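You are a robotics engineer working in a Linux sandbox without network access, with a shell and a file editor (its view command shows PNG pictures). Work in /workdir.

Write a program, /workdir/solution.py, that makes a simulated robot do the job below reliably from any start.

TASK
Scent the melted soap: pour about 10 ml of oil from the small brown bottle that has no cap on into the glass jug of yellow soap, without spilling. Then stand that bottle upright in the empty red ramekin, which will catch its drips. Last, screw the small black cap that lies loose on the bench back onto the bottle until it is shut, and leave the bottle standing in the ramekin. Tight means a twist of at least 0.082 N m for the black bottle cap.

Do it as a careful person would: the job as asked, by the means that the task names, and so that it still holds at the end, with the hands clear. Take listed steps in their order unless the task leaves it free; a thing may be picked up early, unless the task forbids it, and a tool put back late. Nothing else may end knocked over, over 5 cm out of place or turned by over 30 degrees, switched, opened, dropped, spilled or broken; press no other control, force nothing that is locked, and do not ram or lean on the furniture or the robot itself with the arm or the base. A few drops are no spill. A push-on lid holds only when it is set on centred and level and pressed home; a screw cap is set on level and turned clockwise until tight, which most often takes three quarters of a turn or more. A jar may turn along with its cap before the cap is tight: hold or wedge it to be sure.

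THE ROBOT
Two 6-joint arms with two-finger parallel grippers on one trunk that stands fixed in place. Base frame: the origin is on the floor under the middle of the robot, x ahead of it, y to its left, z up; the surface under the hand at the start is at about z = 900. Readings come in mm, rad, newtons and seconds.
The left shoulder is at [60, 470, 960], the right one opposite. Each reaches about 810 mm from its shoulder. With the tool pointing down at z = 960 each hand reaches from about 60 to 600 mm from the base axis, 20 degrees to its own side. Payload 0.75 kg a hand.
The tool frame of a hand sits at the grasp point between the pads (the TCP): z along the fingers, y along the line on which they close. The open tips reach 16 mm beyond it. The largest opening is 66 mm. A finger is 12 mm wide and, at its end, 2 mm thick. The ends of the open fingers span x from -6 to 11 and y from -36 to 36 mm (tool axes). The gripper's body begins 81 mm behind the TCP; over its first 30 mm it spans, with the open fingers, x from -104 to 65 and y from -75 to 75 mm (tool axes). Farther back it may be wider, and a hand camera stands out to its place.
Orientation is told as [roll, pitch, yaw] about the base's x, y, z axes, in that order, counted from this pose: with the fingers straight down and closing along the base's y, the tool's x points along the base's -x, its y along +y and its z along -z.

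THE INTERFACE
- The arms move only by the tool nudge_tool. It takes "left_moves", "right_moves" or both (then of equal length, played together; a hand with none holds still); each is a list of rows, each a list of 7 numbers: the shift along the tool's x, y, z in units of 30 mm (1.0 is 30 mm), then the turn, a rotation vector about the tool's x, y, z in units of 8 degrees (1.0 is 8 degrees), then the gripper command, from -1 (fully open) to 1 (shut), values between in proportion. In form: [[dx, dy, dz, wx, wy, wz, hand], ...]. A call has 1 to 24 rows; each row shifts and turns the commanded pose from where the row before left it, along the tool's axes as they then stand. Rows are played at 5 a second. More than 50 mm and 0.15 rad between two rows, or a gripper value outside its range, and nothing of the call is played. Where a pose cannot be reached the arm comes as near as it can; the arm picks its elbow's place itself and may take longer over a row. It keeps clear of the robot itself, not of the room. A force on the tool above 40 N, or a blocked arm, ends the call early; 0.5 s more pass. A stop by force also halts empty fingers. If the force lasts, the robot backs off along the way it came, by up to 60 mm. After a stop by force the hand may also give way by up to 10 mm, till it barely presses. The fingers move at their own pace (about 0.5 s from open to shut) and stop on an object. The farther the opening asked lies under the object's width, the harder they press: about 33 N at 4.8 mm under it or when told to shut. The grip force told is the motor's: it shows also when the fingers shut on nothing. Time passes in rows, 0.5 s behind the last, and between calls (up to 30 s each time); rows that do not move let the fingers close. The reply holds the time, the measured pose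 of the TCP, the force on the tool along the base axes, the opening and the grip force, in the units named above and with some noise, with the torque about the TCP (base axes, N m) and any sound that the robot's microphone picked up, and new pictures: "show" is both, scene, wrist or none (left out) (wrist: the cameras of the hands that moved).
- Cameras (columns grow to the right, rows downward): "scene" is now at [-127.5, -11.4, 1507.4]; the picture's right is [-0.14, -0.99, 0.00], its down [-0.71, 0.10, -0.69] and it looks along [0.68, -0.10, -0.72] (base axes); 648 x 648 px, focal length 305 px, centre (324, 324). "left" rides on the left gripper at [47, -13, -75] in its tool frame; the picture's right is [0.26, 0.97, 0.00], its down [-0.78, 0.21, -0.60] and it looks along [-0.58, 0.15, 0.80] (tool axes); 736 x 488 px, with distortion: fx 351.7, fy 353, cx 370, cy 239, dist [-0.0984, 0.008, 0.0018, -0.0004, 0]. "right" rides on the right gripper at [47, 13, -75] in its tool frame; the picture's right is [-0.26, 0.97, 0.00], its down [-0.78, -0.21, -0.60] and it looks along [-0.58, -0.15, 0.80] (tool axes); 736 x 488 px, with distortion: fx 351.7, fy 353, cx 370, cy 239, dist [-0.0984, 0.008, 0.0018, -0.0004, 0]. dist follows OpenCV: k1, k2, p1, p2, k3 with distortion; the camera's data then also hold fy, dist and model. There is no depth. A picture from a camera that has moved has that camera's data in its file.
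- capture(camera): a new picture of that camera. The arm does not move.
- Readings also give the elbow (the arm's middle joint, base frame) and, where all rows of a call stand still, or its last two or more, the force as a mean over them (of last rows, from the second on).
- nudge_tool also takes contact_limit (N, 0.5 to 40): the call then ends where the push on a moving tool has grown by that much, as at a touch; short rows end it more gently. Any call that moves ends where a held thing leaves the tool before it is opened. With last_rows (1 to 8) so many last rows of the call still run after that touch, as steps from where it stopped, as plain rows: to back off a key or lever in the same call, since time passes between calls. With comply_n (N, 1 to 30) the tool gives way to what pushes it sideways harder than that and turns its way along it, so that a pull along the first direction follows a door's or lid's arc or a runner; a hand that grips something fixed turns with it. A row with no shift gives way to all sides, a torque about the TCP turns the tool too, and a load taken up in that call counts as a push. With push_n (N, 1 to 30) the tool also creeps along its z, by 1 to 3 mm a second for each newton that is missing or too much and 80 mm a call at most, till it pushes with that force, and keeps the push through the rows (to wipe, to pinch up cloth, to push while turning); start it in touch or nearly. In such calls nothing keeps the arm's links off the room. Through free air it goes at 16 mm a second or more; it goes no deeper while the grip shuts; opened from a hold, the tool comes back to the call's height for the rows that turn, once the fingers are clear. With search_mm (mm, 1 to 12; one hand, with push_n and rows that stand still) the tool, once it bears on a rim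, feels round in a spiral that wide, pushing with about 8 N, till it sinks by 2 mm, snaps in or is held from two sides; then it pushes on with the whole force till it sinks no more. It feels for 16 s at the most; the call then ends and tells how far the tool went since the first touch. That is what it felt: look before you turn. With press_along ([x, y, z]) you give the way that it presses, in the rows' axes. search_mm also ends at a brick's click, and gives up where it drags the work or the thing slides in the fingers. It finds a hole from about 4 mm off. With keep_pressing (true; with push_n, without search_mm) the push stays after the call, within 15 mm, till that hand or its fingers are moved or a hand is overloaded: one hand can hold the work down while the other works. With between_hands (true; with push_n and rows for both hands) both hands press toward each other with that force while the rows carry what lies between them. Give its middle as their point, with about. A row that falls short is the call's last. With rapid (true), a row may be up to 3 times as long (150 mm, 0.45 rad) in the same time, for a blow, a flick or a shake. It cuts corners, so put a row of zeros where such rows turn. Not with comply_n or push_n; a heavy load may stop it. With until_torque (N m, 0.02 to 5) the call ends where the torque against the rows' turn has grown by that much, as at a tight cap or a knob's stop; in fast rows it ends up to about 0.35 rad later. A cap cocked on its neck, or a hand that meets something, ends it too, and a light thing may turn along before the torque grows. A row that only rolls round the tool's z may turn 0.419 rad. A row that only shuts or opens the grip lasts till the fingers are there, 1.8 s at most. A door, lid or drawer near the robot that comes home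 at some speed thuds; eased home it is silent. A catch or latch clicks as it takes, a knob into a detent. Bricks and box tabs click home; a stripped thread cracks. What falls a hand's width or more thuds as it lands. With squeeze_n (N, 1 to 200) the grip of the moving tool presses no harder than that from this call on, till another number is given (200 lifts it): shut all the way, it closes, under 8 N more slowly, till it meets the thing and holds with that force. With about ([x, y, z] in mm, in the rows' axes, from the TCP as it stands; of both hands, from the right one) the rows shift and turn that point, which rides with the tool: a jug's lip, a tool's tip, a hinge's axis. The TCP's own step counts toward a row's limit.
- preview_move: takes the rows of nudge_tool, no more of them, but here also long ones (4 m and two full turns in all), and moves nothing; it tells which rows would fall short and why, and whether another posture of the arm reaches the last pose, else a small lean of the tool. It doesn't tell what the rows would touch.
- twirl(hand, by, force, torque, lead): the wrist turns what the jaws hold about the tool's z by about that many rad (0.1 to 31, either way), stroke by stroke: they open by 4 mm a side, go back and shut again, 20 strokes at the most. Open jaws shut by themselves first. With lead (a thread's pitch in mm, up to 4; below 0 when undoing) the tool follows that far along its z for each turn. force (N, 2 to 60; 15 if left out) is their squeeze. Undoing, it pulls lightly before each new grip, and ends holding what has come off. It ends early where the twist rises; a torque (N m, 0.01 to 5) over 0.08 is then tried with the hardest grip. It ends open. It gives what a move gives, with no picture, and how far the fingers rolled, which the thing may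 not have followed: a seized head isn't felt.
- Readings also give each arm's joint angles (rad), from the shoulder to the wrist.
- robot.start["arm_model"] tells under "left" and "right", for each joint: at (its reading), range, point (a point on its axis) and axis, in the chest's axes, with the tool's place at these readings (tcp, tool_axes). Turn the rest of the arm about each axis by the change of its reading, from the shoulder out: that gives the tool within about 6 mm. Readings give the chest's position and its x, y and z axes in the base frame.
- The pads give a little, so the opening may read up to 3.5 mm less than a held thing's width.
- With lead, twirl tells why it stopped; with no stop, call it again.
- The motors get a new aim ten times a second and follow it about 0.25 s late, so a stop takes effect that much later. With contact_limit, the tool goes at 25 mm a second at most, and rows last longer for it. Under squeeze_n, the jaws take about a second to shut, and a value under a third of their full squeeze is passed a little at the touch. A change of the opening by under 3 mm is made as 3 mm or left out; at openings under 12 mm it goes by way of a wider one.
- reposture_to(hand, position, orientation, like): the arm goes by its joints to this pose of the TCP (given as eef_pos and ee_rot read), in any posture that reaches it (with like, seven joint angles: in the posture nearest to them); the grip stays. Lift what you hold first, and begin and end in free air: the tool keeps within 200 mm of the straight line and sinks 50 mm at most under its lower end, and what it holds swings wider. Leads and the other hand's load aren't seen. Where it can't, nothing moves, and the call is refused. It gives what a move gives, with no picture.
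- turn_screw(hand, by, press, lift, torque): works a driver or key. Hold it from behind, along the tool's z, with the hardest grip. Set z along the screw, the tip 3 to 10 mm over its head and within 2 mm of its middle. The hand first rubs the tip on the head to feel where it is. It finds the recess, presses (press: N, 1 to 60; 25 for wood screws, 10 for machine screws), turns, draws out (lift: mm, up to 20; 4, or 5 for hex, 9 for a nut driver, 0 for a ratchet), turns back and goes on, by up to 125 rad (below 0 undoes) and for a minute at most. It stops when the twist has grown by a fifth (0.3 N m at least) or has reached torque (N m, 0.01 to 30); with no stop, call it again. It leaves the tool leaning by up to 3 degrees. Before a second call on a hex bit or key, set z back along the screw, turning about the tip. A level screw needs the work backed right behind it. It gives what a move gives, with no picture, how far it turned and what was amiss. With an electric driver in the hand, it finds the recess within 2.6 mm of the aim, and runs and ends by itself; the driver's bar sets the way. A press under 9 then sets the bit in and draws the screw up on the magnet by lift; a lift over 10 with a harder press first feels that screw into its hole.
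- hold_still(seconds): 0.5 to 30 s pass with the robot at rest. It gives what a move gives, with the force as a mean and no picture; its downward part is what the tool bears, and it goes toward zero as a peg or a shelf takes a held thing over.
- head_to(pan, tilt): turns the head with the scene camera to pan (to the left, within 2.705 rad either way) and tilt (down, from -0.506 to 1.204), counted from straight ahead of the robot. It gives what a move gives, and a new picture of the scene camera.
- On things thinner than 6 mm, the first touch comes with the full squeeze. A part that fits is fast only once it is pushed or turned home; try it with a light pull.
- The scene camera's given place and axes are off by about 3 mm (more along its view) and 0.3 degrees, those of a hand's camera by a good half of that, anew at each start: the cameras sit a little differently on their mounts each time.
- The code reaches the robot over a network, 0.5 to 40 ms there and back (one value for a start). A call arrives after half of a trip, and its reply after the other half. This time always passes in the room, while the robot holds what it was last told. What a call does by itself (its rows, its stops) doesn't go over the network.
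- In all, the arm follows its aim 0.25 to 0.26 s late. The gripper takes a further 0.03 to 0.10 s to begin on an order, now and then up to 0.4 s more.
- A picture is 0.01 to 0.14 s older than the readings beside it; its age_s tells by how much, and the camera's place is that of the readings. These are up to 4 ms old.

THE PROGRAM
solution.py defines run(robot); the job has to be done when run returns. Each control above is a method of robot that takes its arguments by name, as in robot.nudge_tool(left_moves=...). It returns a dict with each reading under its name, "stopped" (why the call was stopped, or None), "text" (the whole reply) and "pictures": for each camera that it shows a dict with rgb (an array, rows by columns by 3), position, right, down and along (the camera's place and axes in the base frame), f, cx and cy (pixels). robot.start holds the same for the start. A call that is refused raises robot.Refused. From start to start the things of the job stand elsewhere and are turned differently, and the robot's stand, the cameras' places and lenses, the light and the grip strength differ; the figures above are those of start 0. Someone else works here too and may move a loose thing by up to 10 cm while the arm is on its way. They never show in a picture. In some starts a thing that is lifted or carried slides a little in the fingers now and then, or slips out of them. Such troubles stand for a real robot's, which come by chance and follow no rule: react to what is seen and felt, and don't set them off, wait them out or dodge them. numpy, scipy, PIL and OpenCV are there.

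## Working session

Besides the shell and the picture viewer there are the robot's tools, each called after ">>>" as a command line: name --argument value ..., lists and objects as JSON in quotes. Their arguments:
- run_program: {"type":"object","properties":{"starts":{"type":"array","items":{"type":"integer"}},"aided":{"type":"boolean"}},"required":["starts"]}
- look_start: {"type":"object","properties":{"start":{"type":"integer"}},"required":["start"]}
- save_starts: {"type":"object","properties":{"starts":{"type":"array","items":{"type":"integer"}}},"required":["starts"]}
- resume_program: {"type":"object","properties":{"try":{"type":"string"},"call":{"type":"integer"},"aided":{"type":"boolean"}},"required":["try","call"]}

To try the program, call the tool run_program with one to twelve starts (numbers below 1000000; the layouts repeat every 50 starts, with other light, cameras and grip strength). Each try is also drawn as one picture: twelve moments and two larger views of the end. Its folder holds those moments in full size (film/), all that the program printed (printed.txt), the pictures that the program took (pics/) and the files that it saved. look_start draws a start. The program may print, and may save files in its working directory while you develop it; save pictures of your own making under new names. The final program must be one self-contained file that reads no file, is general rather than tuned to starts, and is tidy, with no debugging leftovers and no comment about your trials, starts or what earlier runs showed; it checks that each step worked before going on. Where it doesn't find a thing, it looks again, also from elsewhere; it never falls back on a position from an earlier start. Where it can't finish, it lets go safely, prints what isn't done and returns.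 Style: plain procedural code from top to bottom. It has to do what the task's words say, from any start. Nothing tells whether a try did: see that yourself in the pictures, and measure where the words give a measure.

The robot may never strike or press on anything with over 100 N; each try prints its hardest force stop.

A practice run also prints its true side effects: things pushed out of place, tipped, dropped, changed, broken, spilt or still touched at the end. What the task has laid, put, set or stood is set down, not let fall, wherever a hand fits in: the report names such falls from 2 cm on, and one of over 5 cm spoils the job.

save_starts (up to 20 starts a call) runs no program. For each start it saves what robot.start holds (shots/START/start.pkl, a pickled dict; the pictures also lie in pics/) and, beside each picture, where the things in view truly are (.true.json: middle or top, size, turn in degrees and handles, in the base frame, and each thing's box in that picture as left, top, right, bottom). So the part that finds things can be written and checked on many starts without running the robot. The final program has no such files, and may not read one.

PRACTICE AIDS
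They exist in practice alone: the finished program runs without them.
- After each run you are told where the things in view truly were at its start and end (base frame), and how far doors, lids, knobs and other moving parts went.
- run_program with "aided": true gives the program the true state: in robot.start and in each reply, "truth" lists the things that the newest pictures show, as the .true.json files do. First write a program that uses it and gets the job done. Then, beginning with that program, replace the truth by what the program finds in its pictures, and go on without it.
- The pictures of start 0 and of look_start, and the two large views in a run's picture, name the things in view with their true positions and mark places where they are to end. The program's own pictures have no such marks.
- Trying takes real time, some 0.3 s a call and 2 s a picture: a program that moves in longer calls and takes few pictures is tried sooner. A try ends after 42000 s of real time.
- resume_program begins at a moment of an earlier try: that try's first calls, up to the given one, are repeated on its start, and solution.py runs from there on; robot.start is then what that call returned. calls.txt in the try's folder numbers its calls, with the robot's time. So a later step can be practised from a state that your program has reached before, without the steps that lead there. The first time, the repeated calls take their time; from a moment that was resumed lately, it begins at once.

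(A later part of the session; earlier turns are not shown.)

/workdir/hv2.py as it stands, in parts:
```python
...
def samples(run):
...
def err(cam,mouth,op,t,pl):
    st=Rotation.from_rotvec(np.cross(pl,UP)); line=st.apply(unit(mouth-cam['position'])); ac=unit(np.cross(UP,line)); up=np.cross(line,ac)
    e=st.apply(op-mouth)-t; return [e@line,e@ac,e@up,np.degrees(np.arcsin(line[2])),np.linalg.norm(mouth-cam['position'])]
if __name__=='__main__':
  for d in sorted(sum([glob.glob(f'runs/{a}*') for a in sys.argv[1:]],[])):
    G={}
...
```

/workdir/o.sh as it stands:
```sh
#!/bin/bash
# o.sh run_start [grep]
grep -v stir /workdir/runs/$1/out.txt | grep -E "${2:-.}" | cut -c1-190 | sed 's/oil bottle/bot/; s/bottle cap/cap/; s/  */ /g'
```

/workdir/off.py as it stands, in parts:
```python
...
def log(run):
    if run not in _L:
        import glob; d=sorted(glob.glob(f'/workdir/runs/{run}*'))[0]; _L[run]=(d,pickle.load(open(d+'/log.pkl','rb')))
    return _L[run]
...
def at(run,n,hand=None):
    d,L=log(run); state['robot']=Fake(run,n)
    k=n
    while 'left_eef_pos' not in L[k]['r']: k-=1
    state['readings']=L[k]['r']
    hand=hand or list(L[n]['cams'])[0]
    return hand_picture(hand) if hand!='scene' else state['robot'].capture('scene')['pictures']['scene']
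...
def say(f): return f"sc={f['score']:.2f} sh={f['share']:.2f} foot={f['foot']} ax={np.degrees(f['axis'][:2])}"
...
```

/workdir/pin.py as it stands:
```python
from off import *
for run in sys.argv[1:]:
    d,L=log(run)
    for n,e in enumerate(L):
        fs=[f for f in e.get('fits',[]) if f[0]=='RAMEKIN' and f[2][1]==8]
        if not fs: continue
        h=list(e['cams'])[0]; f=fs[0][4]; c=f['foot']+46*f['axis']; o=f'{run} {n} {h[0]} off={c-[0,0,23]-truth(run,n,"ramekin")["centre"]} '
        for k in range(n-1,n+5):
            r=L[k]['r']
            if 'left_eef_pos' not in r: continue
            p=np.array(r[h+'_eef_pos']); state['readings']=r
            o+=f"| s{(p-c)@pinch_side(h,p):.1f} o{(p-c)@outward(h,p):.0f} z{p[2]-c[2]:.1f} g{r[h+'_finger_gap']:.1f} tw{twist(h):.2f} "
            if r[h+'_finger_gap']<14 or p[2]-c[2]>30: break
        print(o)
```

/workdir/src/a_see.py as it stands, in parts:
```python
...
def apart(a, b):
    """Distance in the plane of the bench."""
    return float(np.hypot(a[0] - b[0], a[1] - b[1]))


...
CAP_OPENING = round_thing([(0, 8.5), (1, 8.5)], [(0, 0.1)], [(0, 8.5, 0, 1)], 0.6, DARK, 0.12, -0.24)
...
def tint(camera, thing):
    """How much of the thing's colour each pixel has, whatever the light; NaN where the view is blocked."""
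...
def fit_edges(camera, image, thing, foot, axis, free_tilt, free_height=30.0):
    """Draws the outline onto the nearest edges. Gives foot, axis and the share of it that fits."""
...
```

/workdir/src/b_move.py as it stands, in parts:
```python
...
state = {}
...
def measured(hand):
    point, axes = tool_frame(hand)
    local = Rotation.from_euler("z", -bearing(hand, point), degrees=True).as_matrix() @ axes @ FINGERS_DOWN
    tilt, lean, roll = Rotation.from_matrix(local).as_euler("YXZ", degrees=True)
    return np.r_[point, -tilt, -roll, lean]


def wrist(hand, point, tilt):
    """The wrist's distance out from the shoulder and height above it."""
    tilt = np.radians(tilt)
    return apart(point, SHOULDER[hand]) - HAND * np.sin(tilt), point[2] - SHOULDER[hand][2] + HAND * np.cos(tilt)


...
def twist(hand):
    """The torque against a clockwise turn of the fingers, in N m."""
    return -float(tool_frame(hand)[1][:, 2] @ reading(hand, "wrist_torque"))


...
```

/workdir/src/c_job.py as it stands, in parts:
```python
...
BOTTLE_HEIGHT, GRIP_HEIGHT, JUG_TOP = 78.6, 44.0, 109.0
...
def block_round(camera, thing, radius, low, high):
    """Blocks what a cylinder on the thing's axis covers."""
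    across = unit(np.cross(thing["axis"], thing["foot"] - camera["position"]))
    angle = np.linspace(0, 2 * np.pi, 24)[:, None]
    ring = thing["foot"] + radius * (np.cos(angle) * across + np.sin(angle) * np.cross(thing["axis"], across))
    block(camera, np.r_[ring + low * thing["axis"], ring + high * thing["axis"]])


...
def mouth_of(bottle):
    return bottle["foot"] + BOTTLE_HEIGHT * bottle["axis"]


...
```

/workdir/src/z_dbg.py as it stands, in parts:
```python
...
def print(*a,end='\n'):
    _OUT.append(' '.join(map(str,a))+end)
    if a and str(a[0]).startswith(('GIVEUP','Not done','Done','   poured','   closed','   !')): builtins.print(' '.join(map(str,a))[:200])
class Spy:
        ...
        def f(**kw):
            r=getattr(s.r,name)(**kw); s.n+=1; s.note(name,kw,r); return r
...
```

>>> run_program --starts '[0,2,7,8,9,12,13,43]' --aided true

```text
start 0: the program ran to its end; ended at 378 s after 343 calls; force stops 0; side effects: none; picture: runs/036_start0/film.png
truly, at the start (base frame, mm): lemongrass oil bottle middle [419.0, -6.0, 939.0], turned 117.0 degrees; glass measuring jug middle [653.0, -74.0, 954.0], turned 109.0 degrees; ramekin middle [402.0, 101.0, 923.0], turned -22.0 degrees; microwave time dial middle [613.0, 615.0, 1046.0], turned to 0.0 degrees (shut 0.0, open 330.0); kitchen scale tare button middle [538.0, 320.0, 919.0], slid to -0.0 (shut 0.0, open 2.0); soap mould middle [605.0, -458.0, 914.0], turned -87.0 degrees; microwave start button middle [623.0, 594.0, 946.0], slid to -0.0 (shut 0.0, open 2.0); soap mould middle [599.0, -333.0, 914.0], turned -87.0 degrees; kitchen scale middle [621.0, 379.0, 909.0], turned -87.0 degrees; microwave stop button middle [621.0, 638.0, 946.0], slid to -0.0 (shut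 0.0, open 2.0); black bottle cap middle [537.0, -190.0, 908.0], turned -87.0 degrees
truly, at the end (base frame, mm): lemongrass oil bottle middle [404.0, 104.0, 947.0], turned 134.0 degrees; glass measuring jug middle [653.0, -74.0, 954.0], turned 109.0 degrees; ramekin middle [395.0, 101.0, 923.0], turned -11.0 degrees; microwave time dial middle [613.0, 615.0, 1046.0], turned to 0.0 degrees (shut 0.0, open 330.0); soap mould middle [605.0, -458.0, 914.0], turned -87.0 degrees; microwave start button middle [623.0, 594.0, 946.0], slid to -0.0 (shut 0.0, open 2.0); soap mould middle [599.0, -333.0, 914.0], turned -87.0 degrees; kitchen scale middle [621.0, 379.0, 909.0], turned -87.0 degrees; black bottle cap middle [404.0, 104.0, 982.0], turned 61.0 degrees; microwave stop button middle [621.0, 638.0, 946.0], slid to -0.0 (shut 0.0, open 2.0)
truly, parts that move: microwave time dial turns from 0 (shut) to 330 (open) degrees: 0 at the start, 0 to 0 on the way, 0 at the end; kitchen scale tare button slides from 0 (shut) to 2 (open) mm: -0 at the start, -0 to -0 on the way, -0 at the end; microwave start button slides from 0 (shut) to 2 (open) mm: -0 at the start, -0 to -0 on the way, -0 at the end; microwave stop button slides from 0 (shut) to 2 (open) mm: -0 at the start, -0 to -0 on the way, -0 at the end; spray button slides from 0 (shut) to 6 (open) mm: -0 at the start, -0 to -0 on the way, -0 at the end
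   poured 82.5 7 91.1 67.0 oil bottle@82 [ 637.  -11. 1064.] y-11 t90 z1040
   closed 0.0 true [ -1.    2.  -13.3] t5/5 dyaw-74
Done: the soap is scented and the shut bottle stands in the ramekin.

start 2: the program ran to its end; ended at 345 s after 312 calls; force stops 0; side effects: none; picture: runs/036_start2/film.png
truly, at the start (base frame, mm): lemongrass oil bottle middle [445.0, -107.0, 939.0], turned -103.0 degrees; glass measuring jug middle [686.0, -160.0, 954.0], turned 110.0 degrees; ramekin middle [477.0, 85.0, 923.0], turned -46.0 degrees; microwave time dial middle [632.0, 529.0, 1046.0], turned to 0.0 degrees (shut 0.0, open 330.0); microwave start button middle [643.0, 507.0, 946.0], slid to -0.0 (shut 0.0, open 2.0); microwave stop button middle [640.0, 551.0, 946.0], slid to -0.0 (shut 0.0, open 2.0); kitchen scale tare button middle [563.0, 232.0, 919.0], slid to -0.0 (shut 0.0, open 2.0); black bottle cap middle [573.0, -279.0, 908.0], turned -86.0 degrees
truly, at the end (base frame, mm): lemongrass oil bottle middle [473.0, 92.0, 947.0], turned -80.0 degrees; glass measuring jug middle [686.0, -160.0, 954.0], turned 110.0 degrees; ramekin middle [475.0, 82.0, 923.0], turned -38.0 degrees; microwave time dial middle [632.0, 529.0, 1046.0], turned to 0.0 degrees (shut 0.0, open 330.0); microwave start button middle [643.0, 507.0, 946.0], slid to -0.0 (shut 0.0, open 2.0); microwave stop button middle [640.0, 551.0, 946.0], slid to -0.0 (shut 0.0, open 2.0); soap mould middle [637.0, -420.0, 914.0], turned -86.0 degrees; soap mould middle [646.0, -544.0, 914.0], turned -86.0 degrees; black bottle cap middle [473.0, 92.0, 982.0], turned 125.0 degrees
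truly, parts that move: microwave time dial turns from 0 (shut) to 330 (open) degrees: 0 at the start, 0 to 0 on the way, 0 at the end; microwave start button slides from 0 (shut) to 2 (open) mm: -0 at the start, -0 to -0 on the way, -0 at the end; microwave stop button slides from 0 (shut) to 2 (open) mm: -0 at the start, -0 to -0 on the way, -0 at the end; kitchen scale tare button slides from 0 (shut) to 2 (open) mm: -0 at the start, -0 to -0 on the way, -0 at the end; spray button slides from 0 (shut) to 6 (open) mm: -0 at the start, -0 to -0 on the way, -0 at the end
   poured 81.0 6 90.3 63.0 oil bottle@80 [ 679. -104. 1068.] y162 t91 z1051
   closed -1.0 true [ -2.    1.  -12.3] t3/3 dyaw-155
Done: the soap is scented and the shut bottle stands in the ramekin.

start 7: the program ran to its end; ended at 424 s after 383 calls; force stops 0; side effects: none; picture: runs/036_start7/film.png
truly, at the start (base frame, mm): lemongrass oil bottle middle [492.0, -139.0, 939.0], turned -140.0 degrees; glass measuring jug middle [651.0, -163.0, 954.0], turned 105.0 degrees; ramekin middle [396.0, 133.0, 923.0], turned -142.0 degrees; microwave time dial middle [664.0, 527.0, 1046.0], turned to 0.0 degrees (shut 0.0, open 330.0); black bottle cap middle [527.0, -271.0, 908.0], turned -92.0 degrees; microwave start button middle [672.0, 505.0, 946.0], slid to -0.0 (shut 0.0, open 2.0); microwave stop button middle [674.0, 549.0, 946.0], slid to -0.0 (shut 0.0, open 2.0)
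truly, at the end (base frame, mm): lemongrass oil bottle middle [395.0, 135.0, 947.0], turned -113.0 degrees; glass measuring jug middle [651.0, -163.0, 954.0], turned 105.0 degrees; ramekin middle [394.0, 130.0, 923.0], turned -131.0 degrees; soap mould middle [574.0, -542.0, 914.0], turned -92.0 degrees; soap mould middle [578.0, -417.0, 914.0], turned -92.0 degrees; microwave time dial middle [664.0, 527.0, 1046.0], turned to 0.0 degrees (shut 0.0, open 330.0); black bottle cap middle [395.0, 135.0, 982.0], turned 65.0 degrees; microwave start button middle [672.0, 505.0, 946.0], slid to -0.0 (shut 0.0, open 2.0); microwave stop button middle [674.0, 549.0, 946.0], slid to -0.0 (shut 0.0, open 2.0); soap mould middle [674.0, -545.0, 914.0], turned -92.0 degrees; soap mould middle [678.0, -421.0, 914.0], turned -92.0 degrees
truly, parts that move: microwave time dial turns from 0 (shut) to 330 (open) degrees: 0 at the start, 0 to 0 on the way, 0 at the end; microwave start button slides from 0 (shut) to 2 (open) mm: -0 at the start, -0 to -0 on the way, -0 at the end; microwave stop button slides from 0 (shut) to 2 (open) mm: -0 at the start, -0 to -0 on the way, -0 at the end; spray button slides from 0 (shut) to 6 (open) mm: -0 at the start, -0 to -0 on the way, -0 at the end; kitchen scale tare button slides from 0 (shut) to 2 (open) mm: -0 at the start, -0 to -0 on the way, -0 at the end
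   poured 85.5 7 94.6 61.0 oil bottle@93 [ 651. -100. 1062.] y152 t88 z1038
   !miss cap_bottle the cap's opening is not seen over the neck
   closed 0.0 true [ -1.    5.  -13.3] t8/8 dyaw177
Done: the soap is scented and the shut bottle stands in the ramekin.

start 8: the program ran to its end; ended at 288 s after 267 calls; force stops 0; side effects: ramekin was pushed out of place; picture: runs/036_start8/film.png
truly, at the start (base frame, mm): lemongrass oil bottle middle [419.0, -154.0, 939.0], turned -14.0 degrees; glass measuring jug middle [645.0, -72.0, 954.0], turned 107.0 degrees; ramekin middle [525.0, 222.0, 923.0], turned -57.0 degrees; black bottle cap middle [525.0, -184.0, 908.0], turned -90.0 degrees; microwave time dial middle [634.0, 618.0, 1046.0], turned to 0.0 degrees (shut 0.0, open 330.0); microwave start button middle [643.0, 596.0, 946.0], slid to -0.0 (shut 0.0, open 2.0); kitchen scale middle [632.0, 381.0, 909.0], turned -90.0 degrees; soap mould middle [580.0, -329.0, 914.0], turned -90.0 degrees; microwave stop button middle [643.0, 640.0, 946.0], slid to -0.0 (shut 0.0, open 2.0)
truly, at the end (base frame, mm): lemongrass oil bottle middle [376.0, -81.0, 947.0], turned -9.0 degrees; glass measuring jug middle [645.0, -72.0, 954.0], turned 107.0 degrees; ramekin middle [376.0, -91.0, 923.0], turned -83.0 degrees; soap mould middle [581.0, -454.0, 914.0], turned -90.0 degrees; microwave time dial middle [634.0, 618.0, 1046.0], turned to 0.0 degrees (shut 0.0, open 330.0); soap mould middle [580.0, -329.0, 914.0], turned -90.0 degrees; microwave start button middle [643.0, 596.0, 946.0], slid to -0.0 (shut 0.0, open 2.0); kitchen scale middle [632.0, 381.0, 909.0], turned -90.0 degrees; black bottle cap middle [376.0, -81.0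, 985.0], turned 11.0 degrees; microwave stop button middle [643.0, 640.0, 946.0], slid to -0.0 (shut 0.0, open 2.0); soap mould middle [681.0, -454.0, 914.0], turned -90.0 degrees
truly, parts that move: microwave time dial turns from 0 (shut) to 330 (open) degrees: 0 at the start, 0 to 0 on the way, 0 at the end; microwave start button slides from 0 (shut) to 2 (open) mm: -0 at the start, -0 to -0 on the way, -0 at the end; microwave stop button slides from 0 (shut) to 2 (open) mm: -0 at the start, -0 to -0 on the way, -0 at the end; spray button slides from 0 (shut) to 6 (open) mm: -0 at the start, -0 to -0 on the way, -0 at the end; kitchen scale tare button slides from 0 (shut) to 2 (open) mm: -0 at the start, -0 to -0 on the way, -0 at the end
   poured 79.5 7 88.5 66.0 oil bottle@77 [ 637.  -13. 1068.] y-94 t89 z1050
   !249 ['stopped in row 3 (right hand): the held thing left the tool; the commanded pose is now the measured one']
   !miss cap_bottle stopped in row 3 (right hand): the held thing left the tool; the commanded pose is now the measured one
Not done: screwing the cap on; leaving the ramekin in its place with the bottle upright. Reason: the loose cap is nowhere to be seen

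start 9: the program ran to its end; ended at 80 s after 98 calls; force stops 3, the hardest at 40 N; side effects: lemongrass oil is still touched; picture: runs/036_start9/film.png
truly, at the start (base frame, mm): lemongrass oil bottle middle [497.0, -138.0, 939.0], turned -100.0 degrees; glass measuring jug middle [704.0, -173.0, 954.0], turned 112.0 degrees; ramekin middle [559.0, 20.0, 923.0], turned -106.0 degrees; microwave time dial middle [629.0, 513.0, 1046.0], turned to 0.0 degrees (shut 0.0, open 330.0); microwave start button middle [640.0, 492.0, 946.0], slid to -0.0 (shut 0.0, open 2.0); microwave stop button middle [636.0, 536.0, 946.0], slid to -0.0 (shut 0.0, open 2.0); black bottle cap middle [595.0, -295.0, 908.0], turned -84.0 degrees; kitchen scale tare button middle [569.0, 215.0, 919.0], slid to -0.0 (shut 0.0, open 2.0); microwave door middle [632.0, 744.0, 1041.0], turned to 0.0 degrees (shut 0.0, open 100.0)
truly, at the end (base frame, mm): lemongrass oil bottle middle [550.0, 21.0, 1019.0], turned -99.0 degrees; glass measuring jug middle [704.0, -173.0, 954.0], turned 112.0 degrees; ramekin middle [559.0, 20.0, 923.0], turned -106.0 degrees; kitchen scale tare button middle [569.0, 215.0, 919.0], slid to -0.0 (shut 0.0, open 2.0); teaspoon middle [705.0, 123.0, 907.0], turned 11.0 degrees; small dish middle [778.0, 17.0, 916.0], turned -84.0 degrees; stirring spoon middle [733.0, -152.0, 965.0], turned 174.0 degrees; kitchen scale middle [650.0, 278.0, 909.0], turned -84.0 degrees; microwave time dial middle [629.0, 513.0, 1046.0], turned to 0.0 degrees (shut 0.0, open 330.0); melting jug middle [913.0, 148.0, 972.0], turned -54.0 degrees; microwave start button middle [640.0, 492.0, 946.0], slid to -0.0 (shut 0.0, open 2.0); microwave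 stop button middle [636.0, 536.0, 946.0], slid to -0.0 (shut 0.0, open 2.0); wooden spatula middle [913.0, -103.0, 906.0], turned -82.0 degrees; cube of soap base middle [865.0, 290.0, 916.0], turned -90.0 degrees; cube of soap base middle [861.0, 323.0, 916.0], turned -81.0 degrees; microwave door middle [632.0, 744.0, 1041.0], turned to 0.0 degrees (shut 0.0, open 100.0)
truly, parts that move: microwave time dial turns from 0 (shut) to 330 (open) degrees: 0 at the start, 0 to 0 on the way, 0 at the end; microwave start button slides from 0 (shut) to 2 (open) mm: -0 at the start, -0 to -0 on the way, -0 at the end; microwave stop button slides from 0 (shut) to 2 (open) mm: -0 at the start, -0 to -0 on the way, -0 at the end; kitchen scale tare button slides from 0 (shut) to 2 (open) mm: -0 at the start, -0 to -0 on the way, -0 at the end; microwave door turns from 0 (shut) to 100 (open) degrees: 0 at the start, 0 to 0 on the way, 0 at the end; spray button slides from 0 (shut) to 6 (open) mm: -0 at the start, -0 to -0 on the way, -0 at the end
   poured 81.0 7 90.1 68.0 oil bottle@80 [ 699. -114. 1064.] y162 t90 z1045
   !94 ['stopped in row 4 (right hand): the force on the tool passed its limit at 40 N (the readings are from after the stop); the commanded pose is now the measured one']
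   !miss stand_bottle stopped in row 4 (right hand): the force on the tool passed its limit at 40 N (the readings are from after the stop); the commanded pose is now the measured one
   !96 ['stopped in row 3 (right hand): the force on the tool passed its limit at 40 N (the readings are from after the stop); the commanded pose is now the measured one']
   !98 ['stopped in row 3 (right hand): the force on the tool passed its limit at 40 N (the readings are from after the stop); the commanded pose is now the measured one']
Not done: standing the bottle in the ramekin; screwing the cap on; leaving the ramekin in its place with the bottle upright. Reason: stopped in row 3 (right hand): the force on the tool passed its lim

start 12: the program ran to its end; ended at 372 s after 330 calls; force stops 0; side effects: none; picture: runs/036_start12/film.png
truly, at the start (base frame, mm): lemongrass oil bottle middle [438.0, 142.0, 939.0], turned 170.0 degrees; glass measuring jug middle [682.0, 109.0, 954.0], turned 111.0 degrees; ramekin middle [440.0, 289.0, 923.0], turned -173.0 degrees
truly, at the end (base frame, mm): lemongrass oil bottle middle [439.0, 283.0, 947.0], turned -172.0 degrees; glass measuring jug middle [682.0, 109.0, 954.0], turned 111.0 degrees; ramekin middle [439.0, 284.0, 923.0], turned -165.0 degrees; black bottle cap middle [439.0, 283.0, 982.0], turned 64.0 degrees; kitchen scale middle [636.0, 561.0, 909.0], turned -86.0 degrees
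truly, parts that move: spray button slides from 0 (shut) to 6 (open) mm: -0 at the start, -0 to -0 on the way, -0 at the end; kitchen scale tare button slides from 0 (shut) to 2 (open) mm: -0 at the start, -0 to -0 on the way, -0 at the end; on key of the thermometer slides from 0 (shut) to 2 (open) mm: -0 at the start, -0 to -0 on the way, -0 at the end
   poured 79.5 7 88.6 62.0 oil bottle@75 [ 668.   86. 1064.] y-163 t90 z1043
   closed 0.0 true [ -1.    3.  -13.3] t5/5 dyaw-124
Done: the soap is scented and the shut bottle stands in the ramekin.

start 13: the program ran to its end; ended at 88 s after 58 calls; force stops 0; side effects: lemongrass oil tipped; spilled 11 ml or g; something was spilt; picture: runs/036_start13/film.png
truly, at the start (base frame, mm): lemongrass oil bottle middle [423.0, -116.0, 939.0], turned 38.0 degrees; glass measuring jug middle [711.0, -150.0, 954.0], turned 112.0 degrees; ramekin middle [418.0, 82.0, 923.0], turned -49.0 degrees; microwave time dial middle [642.0, 537.0, 1046.0], turned to 0.0 degrees (shut 0.0, open 330.0); microwave start button middle [653.0, 516.0, 946.0], slid to -0.0 (shut 0.0, open 2.0); microwave stop button middle [649.0, 559.0, 946.0], slid to -0.0 (shut 0.0, open 2.0); black bottle cap middle [601.0, -272.0, 908.0], turned -85.0 degrees; soap mould middle [668.0, -411.0, 914.0], turned -85.0 degrees
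truly, at the end (base frame, mm): lemongrass oil bottle middle [442.0, -152.0, 916.0], turned 71.0 degrees; glass measuring jug middle [711.0, -150.0, 954.0], turned 112.0 degrees; ramekin middle [418.0, 82.0, 923.0], turned -49.0 degrees; microwave time dial middle [642.0, 537.0, 1046.0], turned to 0.0 degrees (shut 0.0, open 330.0); microwave start button middle [653.0, 516.0, 946.0], slid to -0.0 (shut 0.0, open 2.0); microwave stop button middle [649.0, 559.0, 946.0], slid to -0.0 (shut 0.0, open 2.0); black bottle cap middle [601.0, -272.0, 908.0], turned -85.0 degrees; soap mould middle [668.0, -411.0, 914.0], turned -85.0 degrees
truly, parts that move: microwave time dial turns from 0 (shut) to 330 (open) degrees: 0 at the start, 0 to 0 on the way, 0 at the end; microwave start button slides from 0 (shut) to 2 (open) mm: -0 at the start, -0 to -0 on the way, -0 at the end; microwave stop button slides from 0 (shut) to 2 (open) mm: -0 at the start, -0 to -0 on the way, -0 at the end
   !18 ['stopped in row 5 (right hand): the held thing left the tool; the commanded pose is now the measured one']
   !miss pour stopped in row 5 (right hand): the held thing left the tool; the commanded pose is now the measured one
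   !miss take_bottle the bottle is not where it was seen
   !miss take_bottle the bottle is not where it was seen
   !miss take_bottle the bottle is not where it was seen
   !miss take_bottle the bottle is not where it was seen
Not done: pouring the oil; standing the bottle in the ramekin; screwing the cap on; leaving the ramekin in its place with the bottle upright. Reason: the bottle is not where it was seen

start 43: the program ran to its end; ended at 334 s after 289 calls; force stops 0; side effects: none; picture: runs/036_start43/film.png
truly, at the start (base frame, mm): lemongrass oil bottle middle [365.0, -149.0, 939.0], turned 128.0 degrees; glass measuring jug middle [667.0, -273.0, 954.0], turned 101.0 degrees; ramekin middle [606.0, -67.0, 923.0], turned 67.0 degrees; black bottle cap middle [537.0, -373.0, 908.0], turned -95.0 degrees; microwave time dial middle [724.0, 415.0, 1046.0], turned to 0.0 degrees (shut 0.0, open 330.0)
truly, at the end (base frame, mm): lemongrass oil bottle middle [600.0, -60.0, 947.0], turned 97.0 degrees; glass measuring jug middle [667.0, -273.0, 954.0], turned 101.0 degrees; ramekin middle [603.0, -63.0, 923.0], turned 54.0 degrees; soap mould middle [578.0, -522.0, 914.0], turned -95.0 degrees; soap mould middle [566.0, -647.0, 914.0], turned -95.0 degrees; microwave time dial middle [724.0, 415.0, 1046.0], turned to 0.0 degrees (shut 0.0, open 330.0)
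truly, parts that move: microwave time dial turns from 0 (shut) to 330 (open) degrees: 0 at the start, 0 to 0 on the way, 0 at the end; kitchen scale tare button slides from 0 (shut) to 2 (open) mm: -0 at the start, -0 to -0 on the way, -0 at the end; spray button slides from 0 (shut) to 6 (open) mm: -0 at the start, -0 to -0 on the way, -0 at the end
   poured 81.0 6 90.2 58.0 oil bottle@79 [ 668. -211. 1068.] y-29 t90 z1045
   !miss slide_ramekin a finger came down on the ramekin's rim
   closed 0.0 true [  0.    2.  -13.3] t4/4 dyaw-55
Done: the soap is scented and the shut bottle stands in the ramekin.
```

```bash
cd /workdir; cat > sl.py <<'P'
# sl.py run a b [hand]: clock, pose, gap, grip force, force
from off import *
run,a,b=sys.argv[1],int(sys.argv[2]),int(sys.argv[3]); h='left' if sys.argv[4:]==['l'] else 'right'
d,L=log(run)
for n in range(a,min(b+1,len(L))):
    e=L[n]; r=e['r']
    if h+'_eef_pos' not in r: print(n,e['name'][:3],*[f[0][:10]+' '+say(f[4]) for f in e.get('fits',[])[-1:]]); continue
    state['readings']=r; rows=e['kw'].get(h+'_moves'); m=measured(h)
    t=[t for t in r.get('truth',[]) if ('oil bottle' in t['name'] or 'cap' in t['name']) and t['centre'][0]<800 and apart(t['centre'],m)<90]
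    print(n,len(rows) if rows else e['name'][:4],round(r['clock'],1),' '.join('%.1f'%x for x in m),f"s{np.hypot(*wrist(h,m,m[3])):.0f} g{r[h+'_finger_gap']}/{r[h+'_grip_force']:.0f} F{np.round(r[h+'_force']).astype(int).tolist()} tw{twist(h):.2f}".replace(', ',','),*[f"{x['name'][-3:]}:{x['centre'][0]:.0f},{x['centre'][1]:.0f},{x['foot_top_z'][0]:.0f}t{x['tilt']}" for x in t])
P
python sl.py 036_start13 9 22; python sl.py 036_start9 84 98; python sl.py 036_start8 232 250
```

```text
9 cap BOTTLE sc=0.97 sh=0.96 foot=[ 419.2 -106.5  895. ] ax=[0.1 2.7]
10 4 13.2 416.3 -105.0 939.3 45.7 -3.0 -0.3 s386 g66.0/0 F[-12,-11,-2] tw0.08 tle:423,-116,900t0
11 3 14.4 419.6 -108.4 939.2 45.1 -2.9 -0.1 s388 g66.0/0 F[-12,-10,-1] tw0.10 tle:423,-116,900t0
12 3 15.5 416.7 -105.1 939.6 45.2 -2.8 -0.4 s388 g66.0/0 F[2,3,6] tw0.09 tle:423,-116,900t0
13 cap BOTTLE sc=0.74 sh=0.97 foot=[ 419.1 -106.9  895.8] ax=[0.4 2.8]
14 3 17.1 415.4 -103.7 939.3 45.4 -2.9 -0.0 s387 g30.8/34 F[1,3,4] tw0.06 tle:420,-113,900t0
15 4 18.5 414.2 -104.1 948.9 45.1 -2.8 -0.2 s390 g30.8/32 F[-1,-2,-12] tw0.04 tle:419,-113,910t0
16 cap BOTTLE sc=0.87 sh=0.96 foot=[ 414.4 -104.8  905.2] ax=[1.5 3.4]
17 6 20.4 400.6 -118.2 980.7 45.6 -2.9 -0.5 s382 g30.8/33 F[13,11,-2] tw-0.04 tle:404,-126,941t0
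18 6 22.4 371.7 -147.9 1053.9 45.0 -2.8 -0.5 s387 g0.0/25 F[0,0,2] tw0.01 tle:442,-152,892t91
19 hold 23.4 371.7 -147.9 1053.9 45.0 -2.8 -0.5 s387 g0.0/25 F[0,0,2] tw0.00 tle:442,-152,892t91
20 2 24.4 372.1 -147.9 1054.1 45.1 -2.9 -0.6 s387 g0.0/25 F[3,2,1] tw-0.08 tle:442,-152,892t91
21 3 25.7 372.7 -147.6 1054.7 45.4 -3.0 -0.7 s386 g17.9/0 F[6,5,3] tw-0.08 tle:442,-152,892t91
22 16 29.5 300.0 -471.0 1146.9 14.9 -0.1 0.9 s424 g17.9/0 F[-8,0,-12] tw0.03
84 6 66.8 680.2 -136.3 1078.0 67.6 0.1 0.1 s555 g30.4/33 F[29,14,4] tw0.04 tle:677,-130,1028t23
85 cap
86 cap BOTTLE sc=0.87 sh=0.96 foot=[ 694.7 -128.  1035.3] ax=[-18.   -9.9]
87 9 69.2 529.5 -10.6 1047.9 46.9 4.8 0.0 s558 g30.4/33 F[-19,-20,-9] tw-0.02 tle:526,-8,1003t2
88 5 70.7 544.5 -8.5 1012.4 46.9 4.9 0.1 s556 g30.4/33 F[4,4,7] tw-0.07 tle:541,-5,967t2
89 cap RAMEKIN_RI sc=0.81 sh=0.99 foot=[560.4  22.4 899. ] ax=[ 2.3 -2.7]
90 4 72.2 552.2 14.0 1009.3 46.2 5.1 -0.2 s577 g30.4/33 F[-22,-23,-8] tw-0.03 tle:548,17,964t1
91 cap RAMEKIN_RI sc=0.96 sh=1.00 foot=[559.9  23.  898. ] ax=[ 2.3 -2.5]
92 3 73.3 553.8 6.4 1009.9 45.8 4.7 0.1 s575 g30.4/33 F[25,26,3] tw0.06 tle:550,9,965t1
93 4 74.6 562.3 27.1 1010.5 46.4 5.0 0.1 s593 g30.4/33 F[-25,-26,-9] tw-0.08 tle:558,30,965t1
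94 6 75.8 561.7 27.1 1001.0 46.1 5.0 -0.0 s590 g30.4/33 F[-21,-20,-8] tw0.09 tle:558,30,956t1
95 hold 76.8 561.7 27.6 1003.4 46.3 5.0 -0.2 s591 g30.4/33 F[-22,-22,-10] tw0.07 tle:558,30,958t1
96 5 77.8 559.1 23.2 1015.0 46.8 5.0 0.1 s588 g30.4/33 F[-26,-25,-10] tw0.01 tle:555,26,970t2
97 hold 78.8 559.3 23.4 1014.8 46.8 5.0 0.1 s588 g30.4/33 F[-22,-21,-7] tw-0.01 tle:555,26,969t2
98 5 79.8 554.1 18.1 1024.2 46.6 5.0 -0.0 s585 g30.4/33 F[-26,-23,-9] tw0.07 tle:550,21,979t2
232 3 238.9 377.3 -79.4 1001.0 -3.1 66.6 -3.4 s568 g21.5/27 F[-1,-3,-1] tw0.01 tle:377,-83,908t1 cap:377,-84,978t1
233 3 240.0 376.9 -79.6 1000.9 -3.3 80.9 -3.4 s568 g21.5/27 F[-10,-14,0] tw0.12 tle:376,-83,908t1 cap:377,-84,978t1
234 3 241.1 376.9 -79.6 1000.8 -3.4 96.4 -3.3 s568 g21.5/27 F[-4,-6,0] tw0.06 tle:376,-83,908t1 cap:377,-84,977t1
235 3 242.2 376.8 -79.7 1000.7 -3.5 111.1 -3.4 s568 g21.5/27 F[0,-1,1] tw0.07 tle:376,-83,908t1 cap:376,-84,977t1
236 3 243.3 376.6 -79.7 1000.7 -3.4 126.2 -3.3 s568 g21.5/27 F[-4,-4,0] tw0.07 tle:376,-83,908t1 cap:376,-84,977t1
237 3 244.4 376.0 -79.5 1000.7 -3.5 141.2 -3.3 s568 g21.5/27 F[-2,-2,-1] tw0.07 tle:377,-84,908t1 cap:376,-84,977t1
238 3 245.5 375.3 -78.9 1000.5 -3.5 156.5 -3.3 s568 g21.5/26 F[0,-2,0] tw0.07 tle:377,-84,908t2 cap:376,-83,977t2
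239 3 246.8 375.7 -79.2 1000.6 -3.4 156.7 -3.5 s568 g31.5/0 F[6,6,6] tw0.08 tle:377,-84,908t2 cap:376,-83,977t2
240 12 249.7 375.6 -79.4 997.9 -3.5 67.1 -3.4 s567 g31.5/0 F[0,1,0] tw-0.09 tle:377,-84,908t2 cap:376,-83,977t2
241 2 250.6 375.3 -80.4 997.9 -3.8 66.5 -3.5 s567 g31.5/0 F[-6,-8,-8] tw-0.08 tle:377,-84,908t2 cap:376,-83,977t2
242 2 251.5 374.9 -80.8 998.3 -4.0 66.5 -3.6 s567 g31.5/0 F[-3,-4,-10] tw-0.04 tle:377,-84,908t2 cap:376,-83,977t2
243 2 252.4 374.6 -81.0 1006.6 -2.9 66.5 -3.5 s567 g31.5/0 F[7,9,-1] tw-0.01 tle:377,-84,908t2 cap:376,-83,977t2
244 2 253.3 374.9 -80.7 1006.6 -2.9 66.5 -3.5 s567 g31.5/0 F[-3,-2,-6] tw-0.04 tle:377,-84,908t2 cap:376,-83,977t2
245 2 254.2 378.7 -80.8 1007.2 -2.1 66.5 -3.4 s567 g31.5/0 F[2,4,-2] tw-0.04 tle:377,-84,908t2 cap:376,-83,977t2
246 2 255.1 378.7 -80.6 1007.4 -2.1 66.6 -3.5 s567 g31.5/0 F[-6,-9,-9] tw0.01 tle:377,-84,908t2 cap:376,-83,977t2
247 2 256.0 378.2 -80.4 1007.5 -2.1 66.7 -3.5 s567 g31.5/0 F[-1,0,-5] tw0.04 tle:377,-84,908t2 cap:376,-83,977t2
248 3 257.3 378.3 -80.3 1007.7 -2.1 66.7 -3.5 s567 g21.0/27 F[-8,-11,-7] tw0.01 tle:377,-84,908t1 cap:376,-84,977t1
249 3 259.0 377.9 -79.4 1010.7 -1.6 81.6 -3.5 s567 g0.0/19 F[4,5,3] tw0.01 tle:377,-84,908t4 cap:377,-87,977t4
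250 hold 260.0 377.9 -79.4 1010.7 -1.6 81.6 -3.5 s567 g0.0/19 F[3,4,3] tw-0.02 tle:377,-84,908t4 cap:377,-87,977t4
```

```bash
cd /workdir && ./o.sh 036_start7 'BOTTLE_TOP|OPENING|hover|sunk|TRUE| CAP |ABOVE|miss|regrip|firm' | grep -v scene | tail -48; python pin.py 036_start43 036_start0 036_start7 036_start12 | cut -c1-200
```

```text
 fit#161 CAP sc=0.92 sh=0.95 foot=[ 526. -265.2 901.3] d=[-1.7 -0.7 -0.5] ax=[-0.1 -0.9]
 fit#163 CAP sc=0.93 sh=0.88 foot=[ 525.7 -265.4 901.8] d=[-0.3 -0.3 0.6] ax=[-0.8 -1.1]
 fit#168 CAP sc=0.89 sh=0.85 foot=[ 525.5 -265.4 901.7] d=[-0.2 0. -0.1] ax=[-1.3 -1.4]
 fit#171 CAP sc=0.80 sh=0.90 foot=[ 523.8 -266.2 912.1] d=[-0.5 1.1 0. ] ax=[-0.4 -0.7]
 fit#174 CAP sc=0.75 sh=1.00 foot=[ 362.3 -95.5 1036. ] d=[0.3 0.1 0.6] ax=[ 0.4 -0.2]
 fit#175 BOTTLE_FROM_ABOVE sc=1.00 sh=0.88 foot=[366.5 -70. 910.1] d=[ 3.6 19. 0.4] ax=[ 0.1 -1. ]
 fit#177 BOTTLE_FROM_ABOVE sc=0.67 sh=0.72 foot=[366. -71.8 906.8] d=[-0.4 -1.8 -3.3] ax=[ 0.1 -1. ]
 fit#179 CAP_OPENING sc=0.97 sh=1.00 foot=[381.3 -67.2 989.2] d=[ 0.7 3.1 -7.6] ax=[2.7 4.7]
 hover [-0.8 -3.1 0. ] 4.6 true [2. 1. 6.7] t1/4 dyaw-45
 fit#181 CAP_OPENING sc=0.89 sh=0.28 foot=[ 390.8 -82.8 1002. ] d=[ 10.3 -12.5 5.2] ax=[2.2 4.7]
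 !miss cap_bottle the cap's opening is not seen over the neck
 fit#209 BOTTLE_TOP sc=0.95 sh=0.70 foot=[377.9 -84. 906.4] d=[14.6 2.2 0.3] ax=[2.1 3.6]
 fit#211 BOTTLE_TOP sc=1.00 sh=0.98 foot=[379.1 -78.4 909.5] d=[1.2 5.6 3.2] ax=[2.8 3.9]
 fit#213 BOTTLE_TOP sc=0.89 sh=0.83 foot=[382.5 -78. 909.6] d=[3.5 0.4 0.1] ax=[1.1 4.9]
 fit#215 BOTTLE_TOP sc=0.77 sh=0.72 foot=[381.2 -79.7 910.4] d=[-1.3 -1.7 0.8] ax=[2. 5.2]
 fit#220 BOTTLE_TOP sc=0.96 sh=0.80 foot=[376.8 -77.8 908.2] d=[-4.3 2. -2. ] ax=[2. 4.7]
 TRUE bot@221 [366. -87. 948.] y-132 t1 z908 ramekin@221 [362. -93. 923.] y-153 t0 z900 cap@221 [ 467. -260. 908.] y-91 t0 z900
 fit#225 CAP sc=0.96 sh=0.99 foot=[ 467.1 -252.1 902.8] d=[1.7 2.7 1.1] ax=[-0.9 -1.2]
 fit#228 CAP sc=0.94 sh=0.94 foot=[ 466.1 -252.8 901.9] d=[-1. -0.8 -0.9] ax=[-1.1 -1.5]
 fit#230 CAP sc=0.90 sh=0.88 foot=[ 465.5 -253.1 901.7] d=[-0.6 -0.3 -0.2] ax=[-1.2 -1.6]
 fit#232 CAP sc=0.86 sh=0.86 foot=[ 465. -253.3 901.6] d=[-0.5 -0.2 -0.1] ax=[-1.5 -1.4]
 fit#235 CAP sc=0.79 sh=1.00 foot=[ 462.4 -251.4 913.2] d=[-0.4 1.7 0.9] ax=[-1.6 -2.5]
 fit#238 CAP sc=0.74 sh=0.96 foot=[ 365. -98.1 1036. ] d=[ 0.7 -1.3 -0.8] ax=[-1.4 -0.8]
 fit#239 BOTTLE_FROM_ABOVE sc=0.99 sh=0.92 foot=[365.7 -70.6 910. ] d=[ 3.9 17.4 0.4] ax=[-0.4 -1.7]
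 fit#241 BOTTLE_FROM_ABOVE sc=0.69 sh=0.71 foot=[365.2 -72.4 907.1] d=[-0.6 -1.7 -2.9] ax=[-0.4 -1.7]
 fit#243 CAP_OPENING sc=1.00 sh=1.00 foot=[381.7 -71.4 994.9] d=[ 2. 0. -2.1] ax=[1.9 5.9]
 hover [-2.2 0.2 0. ] 10.0 true [0. 0. 9.7] t1/6 dyaw-48
 fit#245 CAP_OPENING sc=1.00 sh=1.00 foot=[380.1 -71.7 995.3] d=[ 0.3 -0.3 -1.7] ax=[2.1 6.2]
 hover [-0.5 0.5 0. ] 10.3 true [-2. 0. 9.7] t1/7 dyaw-47
 sunk 0 0 0.4
 TRUE bot@250 [366. -87. 948.] y-132 t1 z908 ramekin@250 [362. -93. 923.] y-153 t0 z900 cap@250 [364. -86. 996.] y-179 t7 z986
 sunk wiggled [-2.3 2.2 0.1]
 fit#256 CAP_OPENING sc=1.00 sh=1.00 foot=[381.5 -71.1 996.4] d=[ 1.9 0.4 -0.6] ax=[1.8 6.1]
 hover [-1.6 -0.6 0. ] 11.1 true [ 0. 0. 11.7] t1/6 dyaw-47
 fit#261 CAP_OPENING sc=1.00 sh=1.00 foot=[380.5 -71.1 997.3] d=[0.9 0.4 0.3] ax=[1.8 6.3]
 hover [-0.7 -0.5 0. ] 12.0 true [-1. 0. 11.7] t1/7 dyaw-46
 sunk 0 0 -1.9
 TRUE bot@271 [366. -87. 948.] y-133 t1 z908 ramekin@271 [362. -93. 923.] y-153 t0 z900 cap@271 [365. -85. 994.] y-179 t7 z984
 sunk wiggled [ 1.7 -3.2 -3.4]
 regrip 15.0 [ 1.3 -1.1 -1.2] [0.07]
 regrip 110.0 [-0.9 -0.6 -0.7] [0.08, 0.13, 0.08, 0.09, 0.06, 0.09]
 regrip 200.0 [-1.1 -0.6 -1.8] [0.07, 0.09, 0.07, 0.11, 0.07, 0.08]
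 regrip 300.0 [-0.7 -0.6 -0.2] [0.12, 0.13, 0.15, 0.11, 0.08, 0.07]
 regrip 395.0 [-0.8 -0.1 -2.1] [0.12, 0.15, 0.06, 0.12, 0.09, 0.05]
 firm 460.0 0.204 0.089
 firm 465.0 0.234 0.089
 firm 470.0 0.249 0.089
 TRUE bot@383 [395. 135. 947.] y-113 t0 z908 ramekin@383 [394. 130. 923.] y-131 t0 z900 cap@383 [395. 135. 982.] y65 t0 z974
036_start43 113 r off=[ 0.3 -0.6 -1.3] | s51.2 o-15 z29.6 g19.4 tw0.06 | s54.7 o-4 z13.4 g19.2 tw0.04 | s54.7 o-4 z13.4 g19.4 tw-0.01 | s60.2 o-25 z52.1 g19.4 tw-0.07 
036_start43 129 r off=[ 0.6 -0.3 -0.9] | s40.9 o-14 z18.6 g19.4 tw0.04 | s41.9 o-7 z-0.1 g19.4 tw0.02 | s41.5 o-6 z-0.2 g5.3 tw0.05 
036_start43 278 r off=[ 0.5 -1.9 -0.8] | s41.3 o-15 z19.7 g19.4 tw0.08 | s42.4 o-6 z0.5 g19.4 tw-0.06 | s42.9 o-6 z0.4 g6.0 tw0.13 
036_start0 142 l off=[-5.5 -0.   0.8] | s42.1 o-12 z20.2 g19.0 tw0.08 | s41.6 o-6 z1.8 g19.0 tw-0.01 | s41.1 o-6 z1.8 g6.2 tw0.09 
036_start0 332 l off=[-6.2 -0.   0.9] | s40.9 o-12 z20.3 g18.8 tw0.09 | s42.1 o-6 z4.7 g18.8 tw-0.05 | s40.8 o-6 z5.0 g5.7 tw-0.16 
036_start7 127 l off=[ 1.4  7.4 -1.9] | s42.7 o-14 z19.6 g18.9 tw0.08 | s41.2 o-6 z-0.7 g18.9 tw-0.14 | s40.3 o-6 z-0.7 g7.0 tw0.19 
036_start7 372 l off=[ 3.1  6.9 -1.9] | s42.6 o-13 z20.9 g18.9 tw0.15 | s42.1 o-6 z3.5 g18.9 tw0.02 | s41.7 o-6 z3.5 g5.8 tw-0.16 
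036_start12 139 l off=[-0.1  0.4 -0.9] | s41.9 o-14 z21.8 g18.8 tw-0.07 | s41.3 o-5 z-1.3 g18.9 tw-0.00 | s42.3 o-5 z-1.3 g6.8 tw-0.12 
036_start12 318 l off=[-0.4  2.9 -0.2] | s42.4 o-14 z19.5 g18.9 tw-0.05 | s42.3 o-5 z2.5 g18.9 tw0.09 | s42.8 o-5 z2.4 g5.5 tw-0.17 
```

```bash
cd /workdir && python sl.py 036_start43 105 116 | cut -c1-150; ./o.sh 036_start43 'RAMEKIN ' | grep fit | head -4; python sl.py 036_start7 176 181| cut -c1-170; ./o.sh 036_start7 'BOTTLE ' | grep fit | head -7; python sl.py 036_start7 338 358 | grep -v hold| cut -c1-170
```

```text
105 18 96.8 522.7 -120.9 1067.2 41.8 1.2 0.3 s515 g39.6/0 F[-14,-12,-4] tw-0.04
106 4 98.1 523.9 -119.4 1022.5 41.7 1.2 -0.0 s496 g39.6/0 F[2,3,6] tw-0.07
107 cap RAMEKIN sc=1.00 sh=1.00 foot=[604.2 -67.1 897.7] ax=[1.7 0.1]
108 cap
109 3 99.7 524.5 -120.2 1022.0 41.7 1.2 0.0 s496 g19.4/0 F[2,4,7] tw-0.07
110 8 101.8 533.2 -61.0 994.3 41.9 1.1 -0.1 s525 g19.4/0 F[-16,-15,-4] tw-0.08 tle:608,-65,908t0
111 cap RAMEKIN sc=1.00 sh=1.00 foot=[604.8 -67.6 897.9] ax=[ 2. -0.]
112 7 103.8 561.5 -38.6 974.3 42.0 0.8 0.1 s552 g19.4/0 F[-19,-15,-4] tw0.06 tle:608,-65,908t0
113 cap RAMEKIN sc=1.00 sh=1.00 foot=[605.  -67.4 898.8] ax=[ 1.6 -0.2]
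114 5 105.3 567.1 -29.2 958.1 42.1 1.0 0.0 s557 g19.2/0 F[-14,-10,2] tw0.04 tle:609,-65,908t0
115 hold 106.3 567.1 -29.2 958.1 42.1 1.0 0.0 s557 g19.4/0 F[-14,-10,2] tw-0.01 tle:609,-65,908t0
116 6 108.1 547.7 -39.1 996.8 42.4 1.1 0.0 s548 g19.4/0 F[21,17,0] tw-0.07 tle:609,-65,908t0
 fit#107 RAMEKIN sc=1.00 sh=1.00 foot=[604.2 -67.1 897.7] d=[-3.8 2.2 -2.8] ax=[1.7 0.1]
 fit#111 RAMEKIN sc=1.00 sh=1.00 foot=[604.8 -67.6 897.9] d=[ 0.6 -0.5 0.2] ax=[ 2. -0.]
 fit#113 RAMEKIN sc=1.00 sh=1.00 foot=[605. -67.4 898.8] d=[0.2 0.2 0.9] ax=[ 1.6 -0.2]
 fit#123 RAMEKIN sc=1.00 sh=1.00 foot=[605.4 -67. 898.1] d=[-3.5 2.3 -2.4] ax=[1.7 0.1]
176 5 170.8 366.0 -73.4 1038.6 0.6 113.0 0.6 s571 g21.4/33 F[-16,-20,-10] tw0.03 tle:367,-86,908t1 cap:369,-83,1013t4
177 cap BOTTLE_FRO sc=0.67 sh=0.72 foot=[366.  -71.8 906.8] ax=[ 0.1 -1. ]
178 4 172.1 366.7 -75.2 1018.6 0.8 113.1 0.6 s560 g21.4/33 F[17,23,7] tw0.03 tle:367,-86,908t1 cap:369,-85,993t4
179 cap CAP_OPENIN sc=0.97 sh=1.00 foot=[381.3 -67.2 989.2] ax=[2.7 4.7]
180 2 173.1 365.9 -78.2 1018.5 0.1 113.1 0.6 s560 g21.4/33 F[10,13,0] tw0.03 tle:367,-86,908t1 cap:369,-88,993t5
181 cap CAP_OPENIN sc=0.89 sh=0.28 foot=[ 390.8  -82.8 1002. ] ax=[2.2 4.7]
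 fit#6 BOTTLE sc=0.96 sh=0.87 foot=[ 490.3 -132.3 912.3] d=[ 1.9 2.6 12.3] ax=[0.9 0. ]
 fit#9 BOTTLE sc=0.98 sh=0.80 foot=[ 489.2 -133.1 910. ] d=[-1.1 -0.8 -2.4] ax=[1.4 0.5]
 fit#11 BOTTLE sc=0.99 sh=0.88 foot=[ 487.9 -133.9 908.8] d=[-1.3 -0.7 -1.2] ax=[1.3 0. ]
 fit#15 BOTTLE sc=0.77 sh=0.88 foot=[ 487.7 -134.1 908.3] d=[-0.2 -0.2 -0.4] ax=[ 0.1 -0.5]
 fit#18 BOTTLE sc=0.81 sh=0.88 foot=[ 484. -133.1 917.2] d=[-1.5 1.9 -0.3] ax=[ 0.5 -0. ]
 fit#21 BOTTLE sc=0.73 sh=0.85 foot=[ 427.7 -176.1 1020.5] d=[-0.6 -0.2 -4.4] ax=[1.8 0.2]
 fit#24 BOTTLE sc=0.92 sh=0.84 foot=[ 643.4 -102. 1040.3] d=[-0.3 0.1 0. ] ax=[-10.8 -7.9]
341 2 362.0 363.0 -72.2 1000.4 -1.1 136.9 0.6 s558 g21.1/34 F[-10,-13,0] tw0.24 tle:366,-89,907t8 cap:366,-84,973t9
345 2 365.9 363.1 -72.2 1000.4 -0.9 142.0 0.5 s558 g21.1/34 F[5,5,9] tw0.29 tle:366,-89,907t8 cap:366,-84,973t8
349 2 369.9 363.2 -72.2 1000.4 -0.9 141.9 0.5 s558 g21.1/33 F[10,12,12] tw0.07 tle:366,-89,907t8 cap:366,-84,973t8
350 3 371.2 362.2 -72.6 999.0 -1.1 142.0 0.6 s557 g31.4/0 F[4,5,6] tw0.02 tle:366,-89,907t8 cap:365,-84,973t8
351 5 372.7 361.8 -73.5 998.5 -1.4 113.4 0.6 s557 g31.4/0 F[-11,-14,-5] tw-0.08 tle:366,-89,907t8 cap:365,-84,973t8
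352 cap CAPPED sc=0.99 sh=0.97 foot=[374.5 -79.7 909.2] ax=[4.7 7.3]
353 6 374.5 361.8 -73.8 1029.6 -1.6 113.2 0.6 s571 g31.4/0 F[-16,-19,-10] tw-0.02 tle:366,-89,907t8 cap:365,-84,973t8
354 3 375.7 360.8 -74.9 1068.1 -1.3 113.1 0.6 s588 g31.4/0 F[-16,-21,-13] tw0.01 tle:366,-89,907t8 cap:365,-84,973t8
355 24 381.1 305.2 -436.2 1136.1 12.4 9.9 0.9 s424 g31.4/0 F[8,2,3] tw-0.07
356 5 382.6 299.4 -472.3 1142.7 13.9 -0.1 1.0 s423 g31.4/0 F[11,1,10] tw-0.05
357 nudg 383.5 299.4 -472.4 1142.8 13.9 -0.2 1.0 s423 g31.4/0 F[10,1,9] tw-0.06
358 nudg 384.6 299.4 -472.4 1142.8 13.9 -0.2 1.0 s423 g31.4/0 F[10,2,10] tw-0.02
```

```bash
cd /workdir && cat > hv3.py <<'P'
from hv2 import *
for d in sorted(sum([glob.glob(f'runs/{a}*') for a in sys.argv[1:]],[])):
    o=[]; last=None
    for k,n,cam,b,f,t,tt,pl in samples(d[5:]):
        if k==last and len(o)%3==0: continue
        last=k
        block_round(cam,b,8.3,60,BOTTLE_HEIGHT)
        foot,ax,sh=fit_edges(cam,tint(cam,CAP_OPENING),CAP_OPENING,f['foot'],f['axis'],30)
        tc=[x for x in log(d[5:])[1][n]['r']['truth'] if 'cap' in x['name'] and x['centre'][0]<800][0]
        e=err(cam,mouth_of(b)-1.5*b['axis'],foot,t,pl)
        o.append(f"h{t[2]:.0f} {np.degrees(ax-pl)[:2]} t{tc['tilt']} e{e[0]:.1f},{e[1]:.1f}".replace('  ',' ').replace('[ ','['))
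    if o: print(d[7:].replace('start',''),' | '.join(o[:5]))
P
python hv3.py 034 036
```

```text
4_0 h11 [-2.1 0.6] t3 e3.7,1.6 | h12 [-1.9 1.2] t3 e4.8,1.5 | h12 [-1.8 1.2] t3 e4.8,1.4 | h11 [0.6 -0.2] t2 e2.1,0.7 | h11 [0.2 -1.1] t1 e2.9,0.5
4_3 h8 [0.9 1.6] t1 e0.1,0.1 | h9 [0.5 1.4] t1 e0.1,0.4
4_4 h10 [2.3 0.6] t3 e-0.4,0.2
4_43 h11 [1.3 -0.6] t0 e2.5,0.6 | h11 [1.2 -1.6] t1 e2.8,0.8 | h10 [1.3 -1.3] t0 e3.1,0.5 | h10 [1.8 -2.3] t1 e2.6,0.4 | h10 [2.2 -2.4] t1 e2.5,1.1
4_5 h11 [0.6 1. ] t2 e0.8,0.9 | h11 [0.3 0.7] t2 e0.7,0.3
6_0 h9 [-1.  2.3] t3 e4.0,0.2 | h12 [-0.7 2.6] t3 e4.1,0.9 | h12 [-0.9 2.6] t3 e3.7,1.5
6_12 h10 [0.1 3.7] t5 e1.4,-0.5 | h10 [-0. 3.] t5 e2.6,-0.4 | h18 [-0.5 1.9] t4 e2.2,0.1
6_2 h10 [-0.2 -4. ] t3 e-1.0,1.7 | h10 [-1.1 -3.4] t3 e-1.7,1.3 | h9 [-0.3 -3.1] t3 e-0.6,1.7
6_43 h8 [1.4 -1.9] t0 e4.5,0.5 | h8 [1.9 -1.7] t0 e4.3,0.1
6_7 h7 [2.3 2.2] t4 e-0.3,0.3 | h10 [-0.7 3.8] t6 e1.0,0.9 | h10 [-0.4 4.1] t7 e1.5,1.0
6_8 h15 [0.5 -1.6] t1 e0.7,0.3 | h16 [0.3 -2. ] t1 e0.7,-0.2
```

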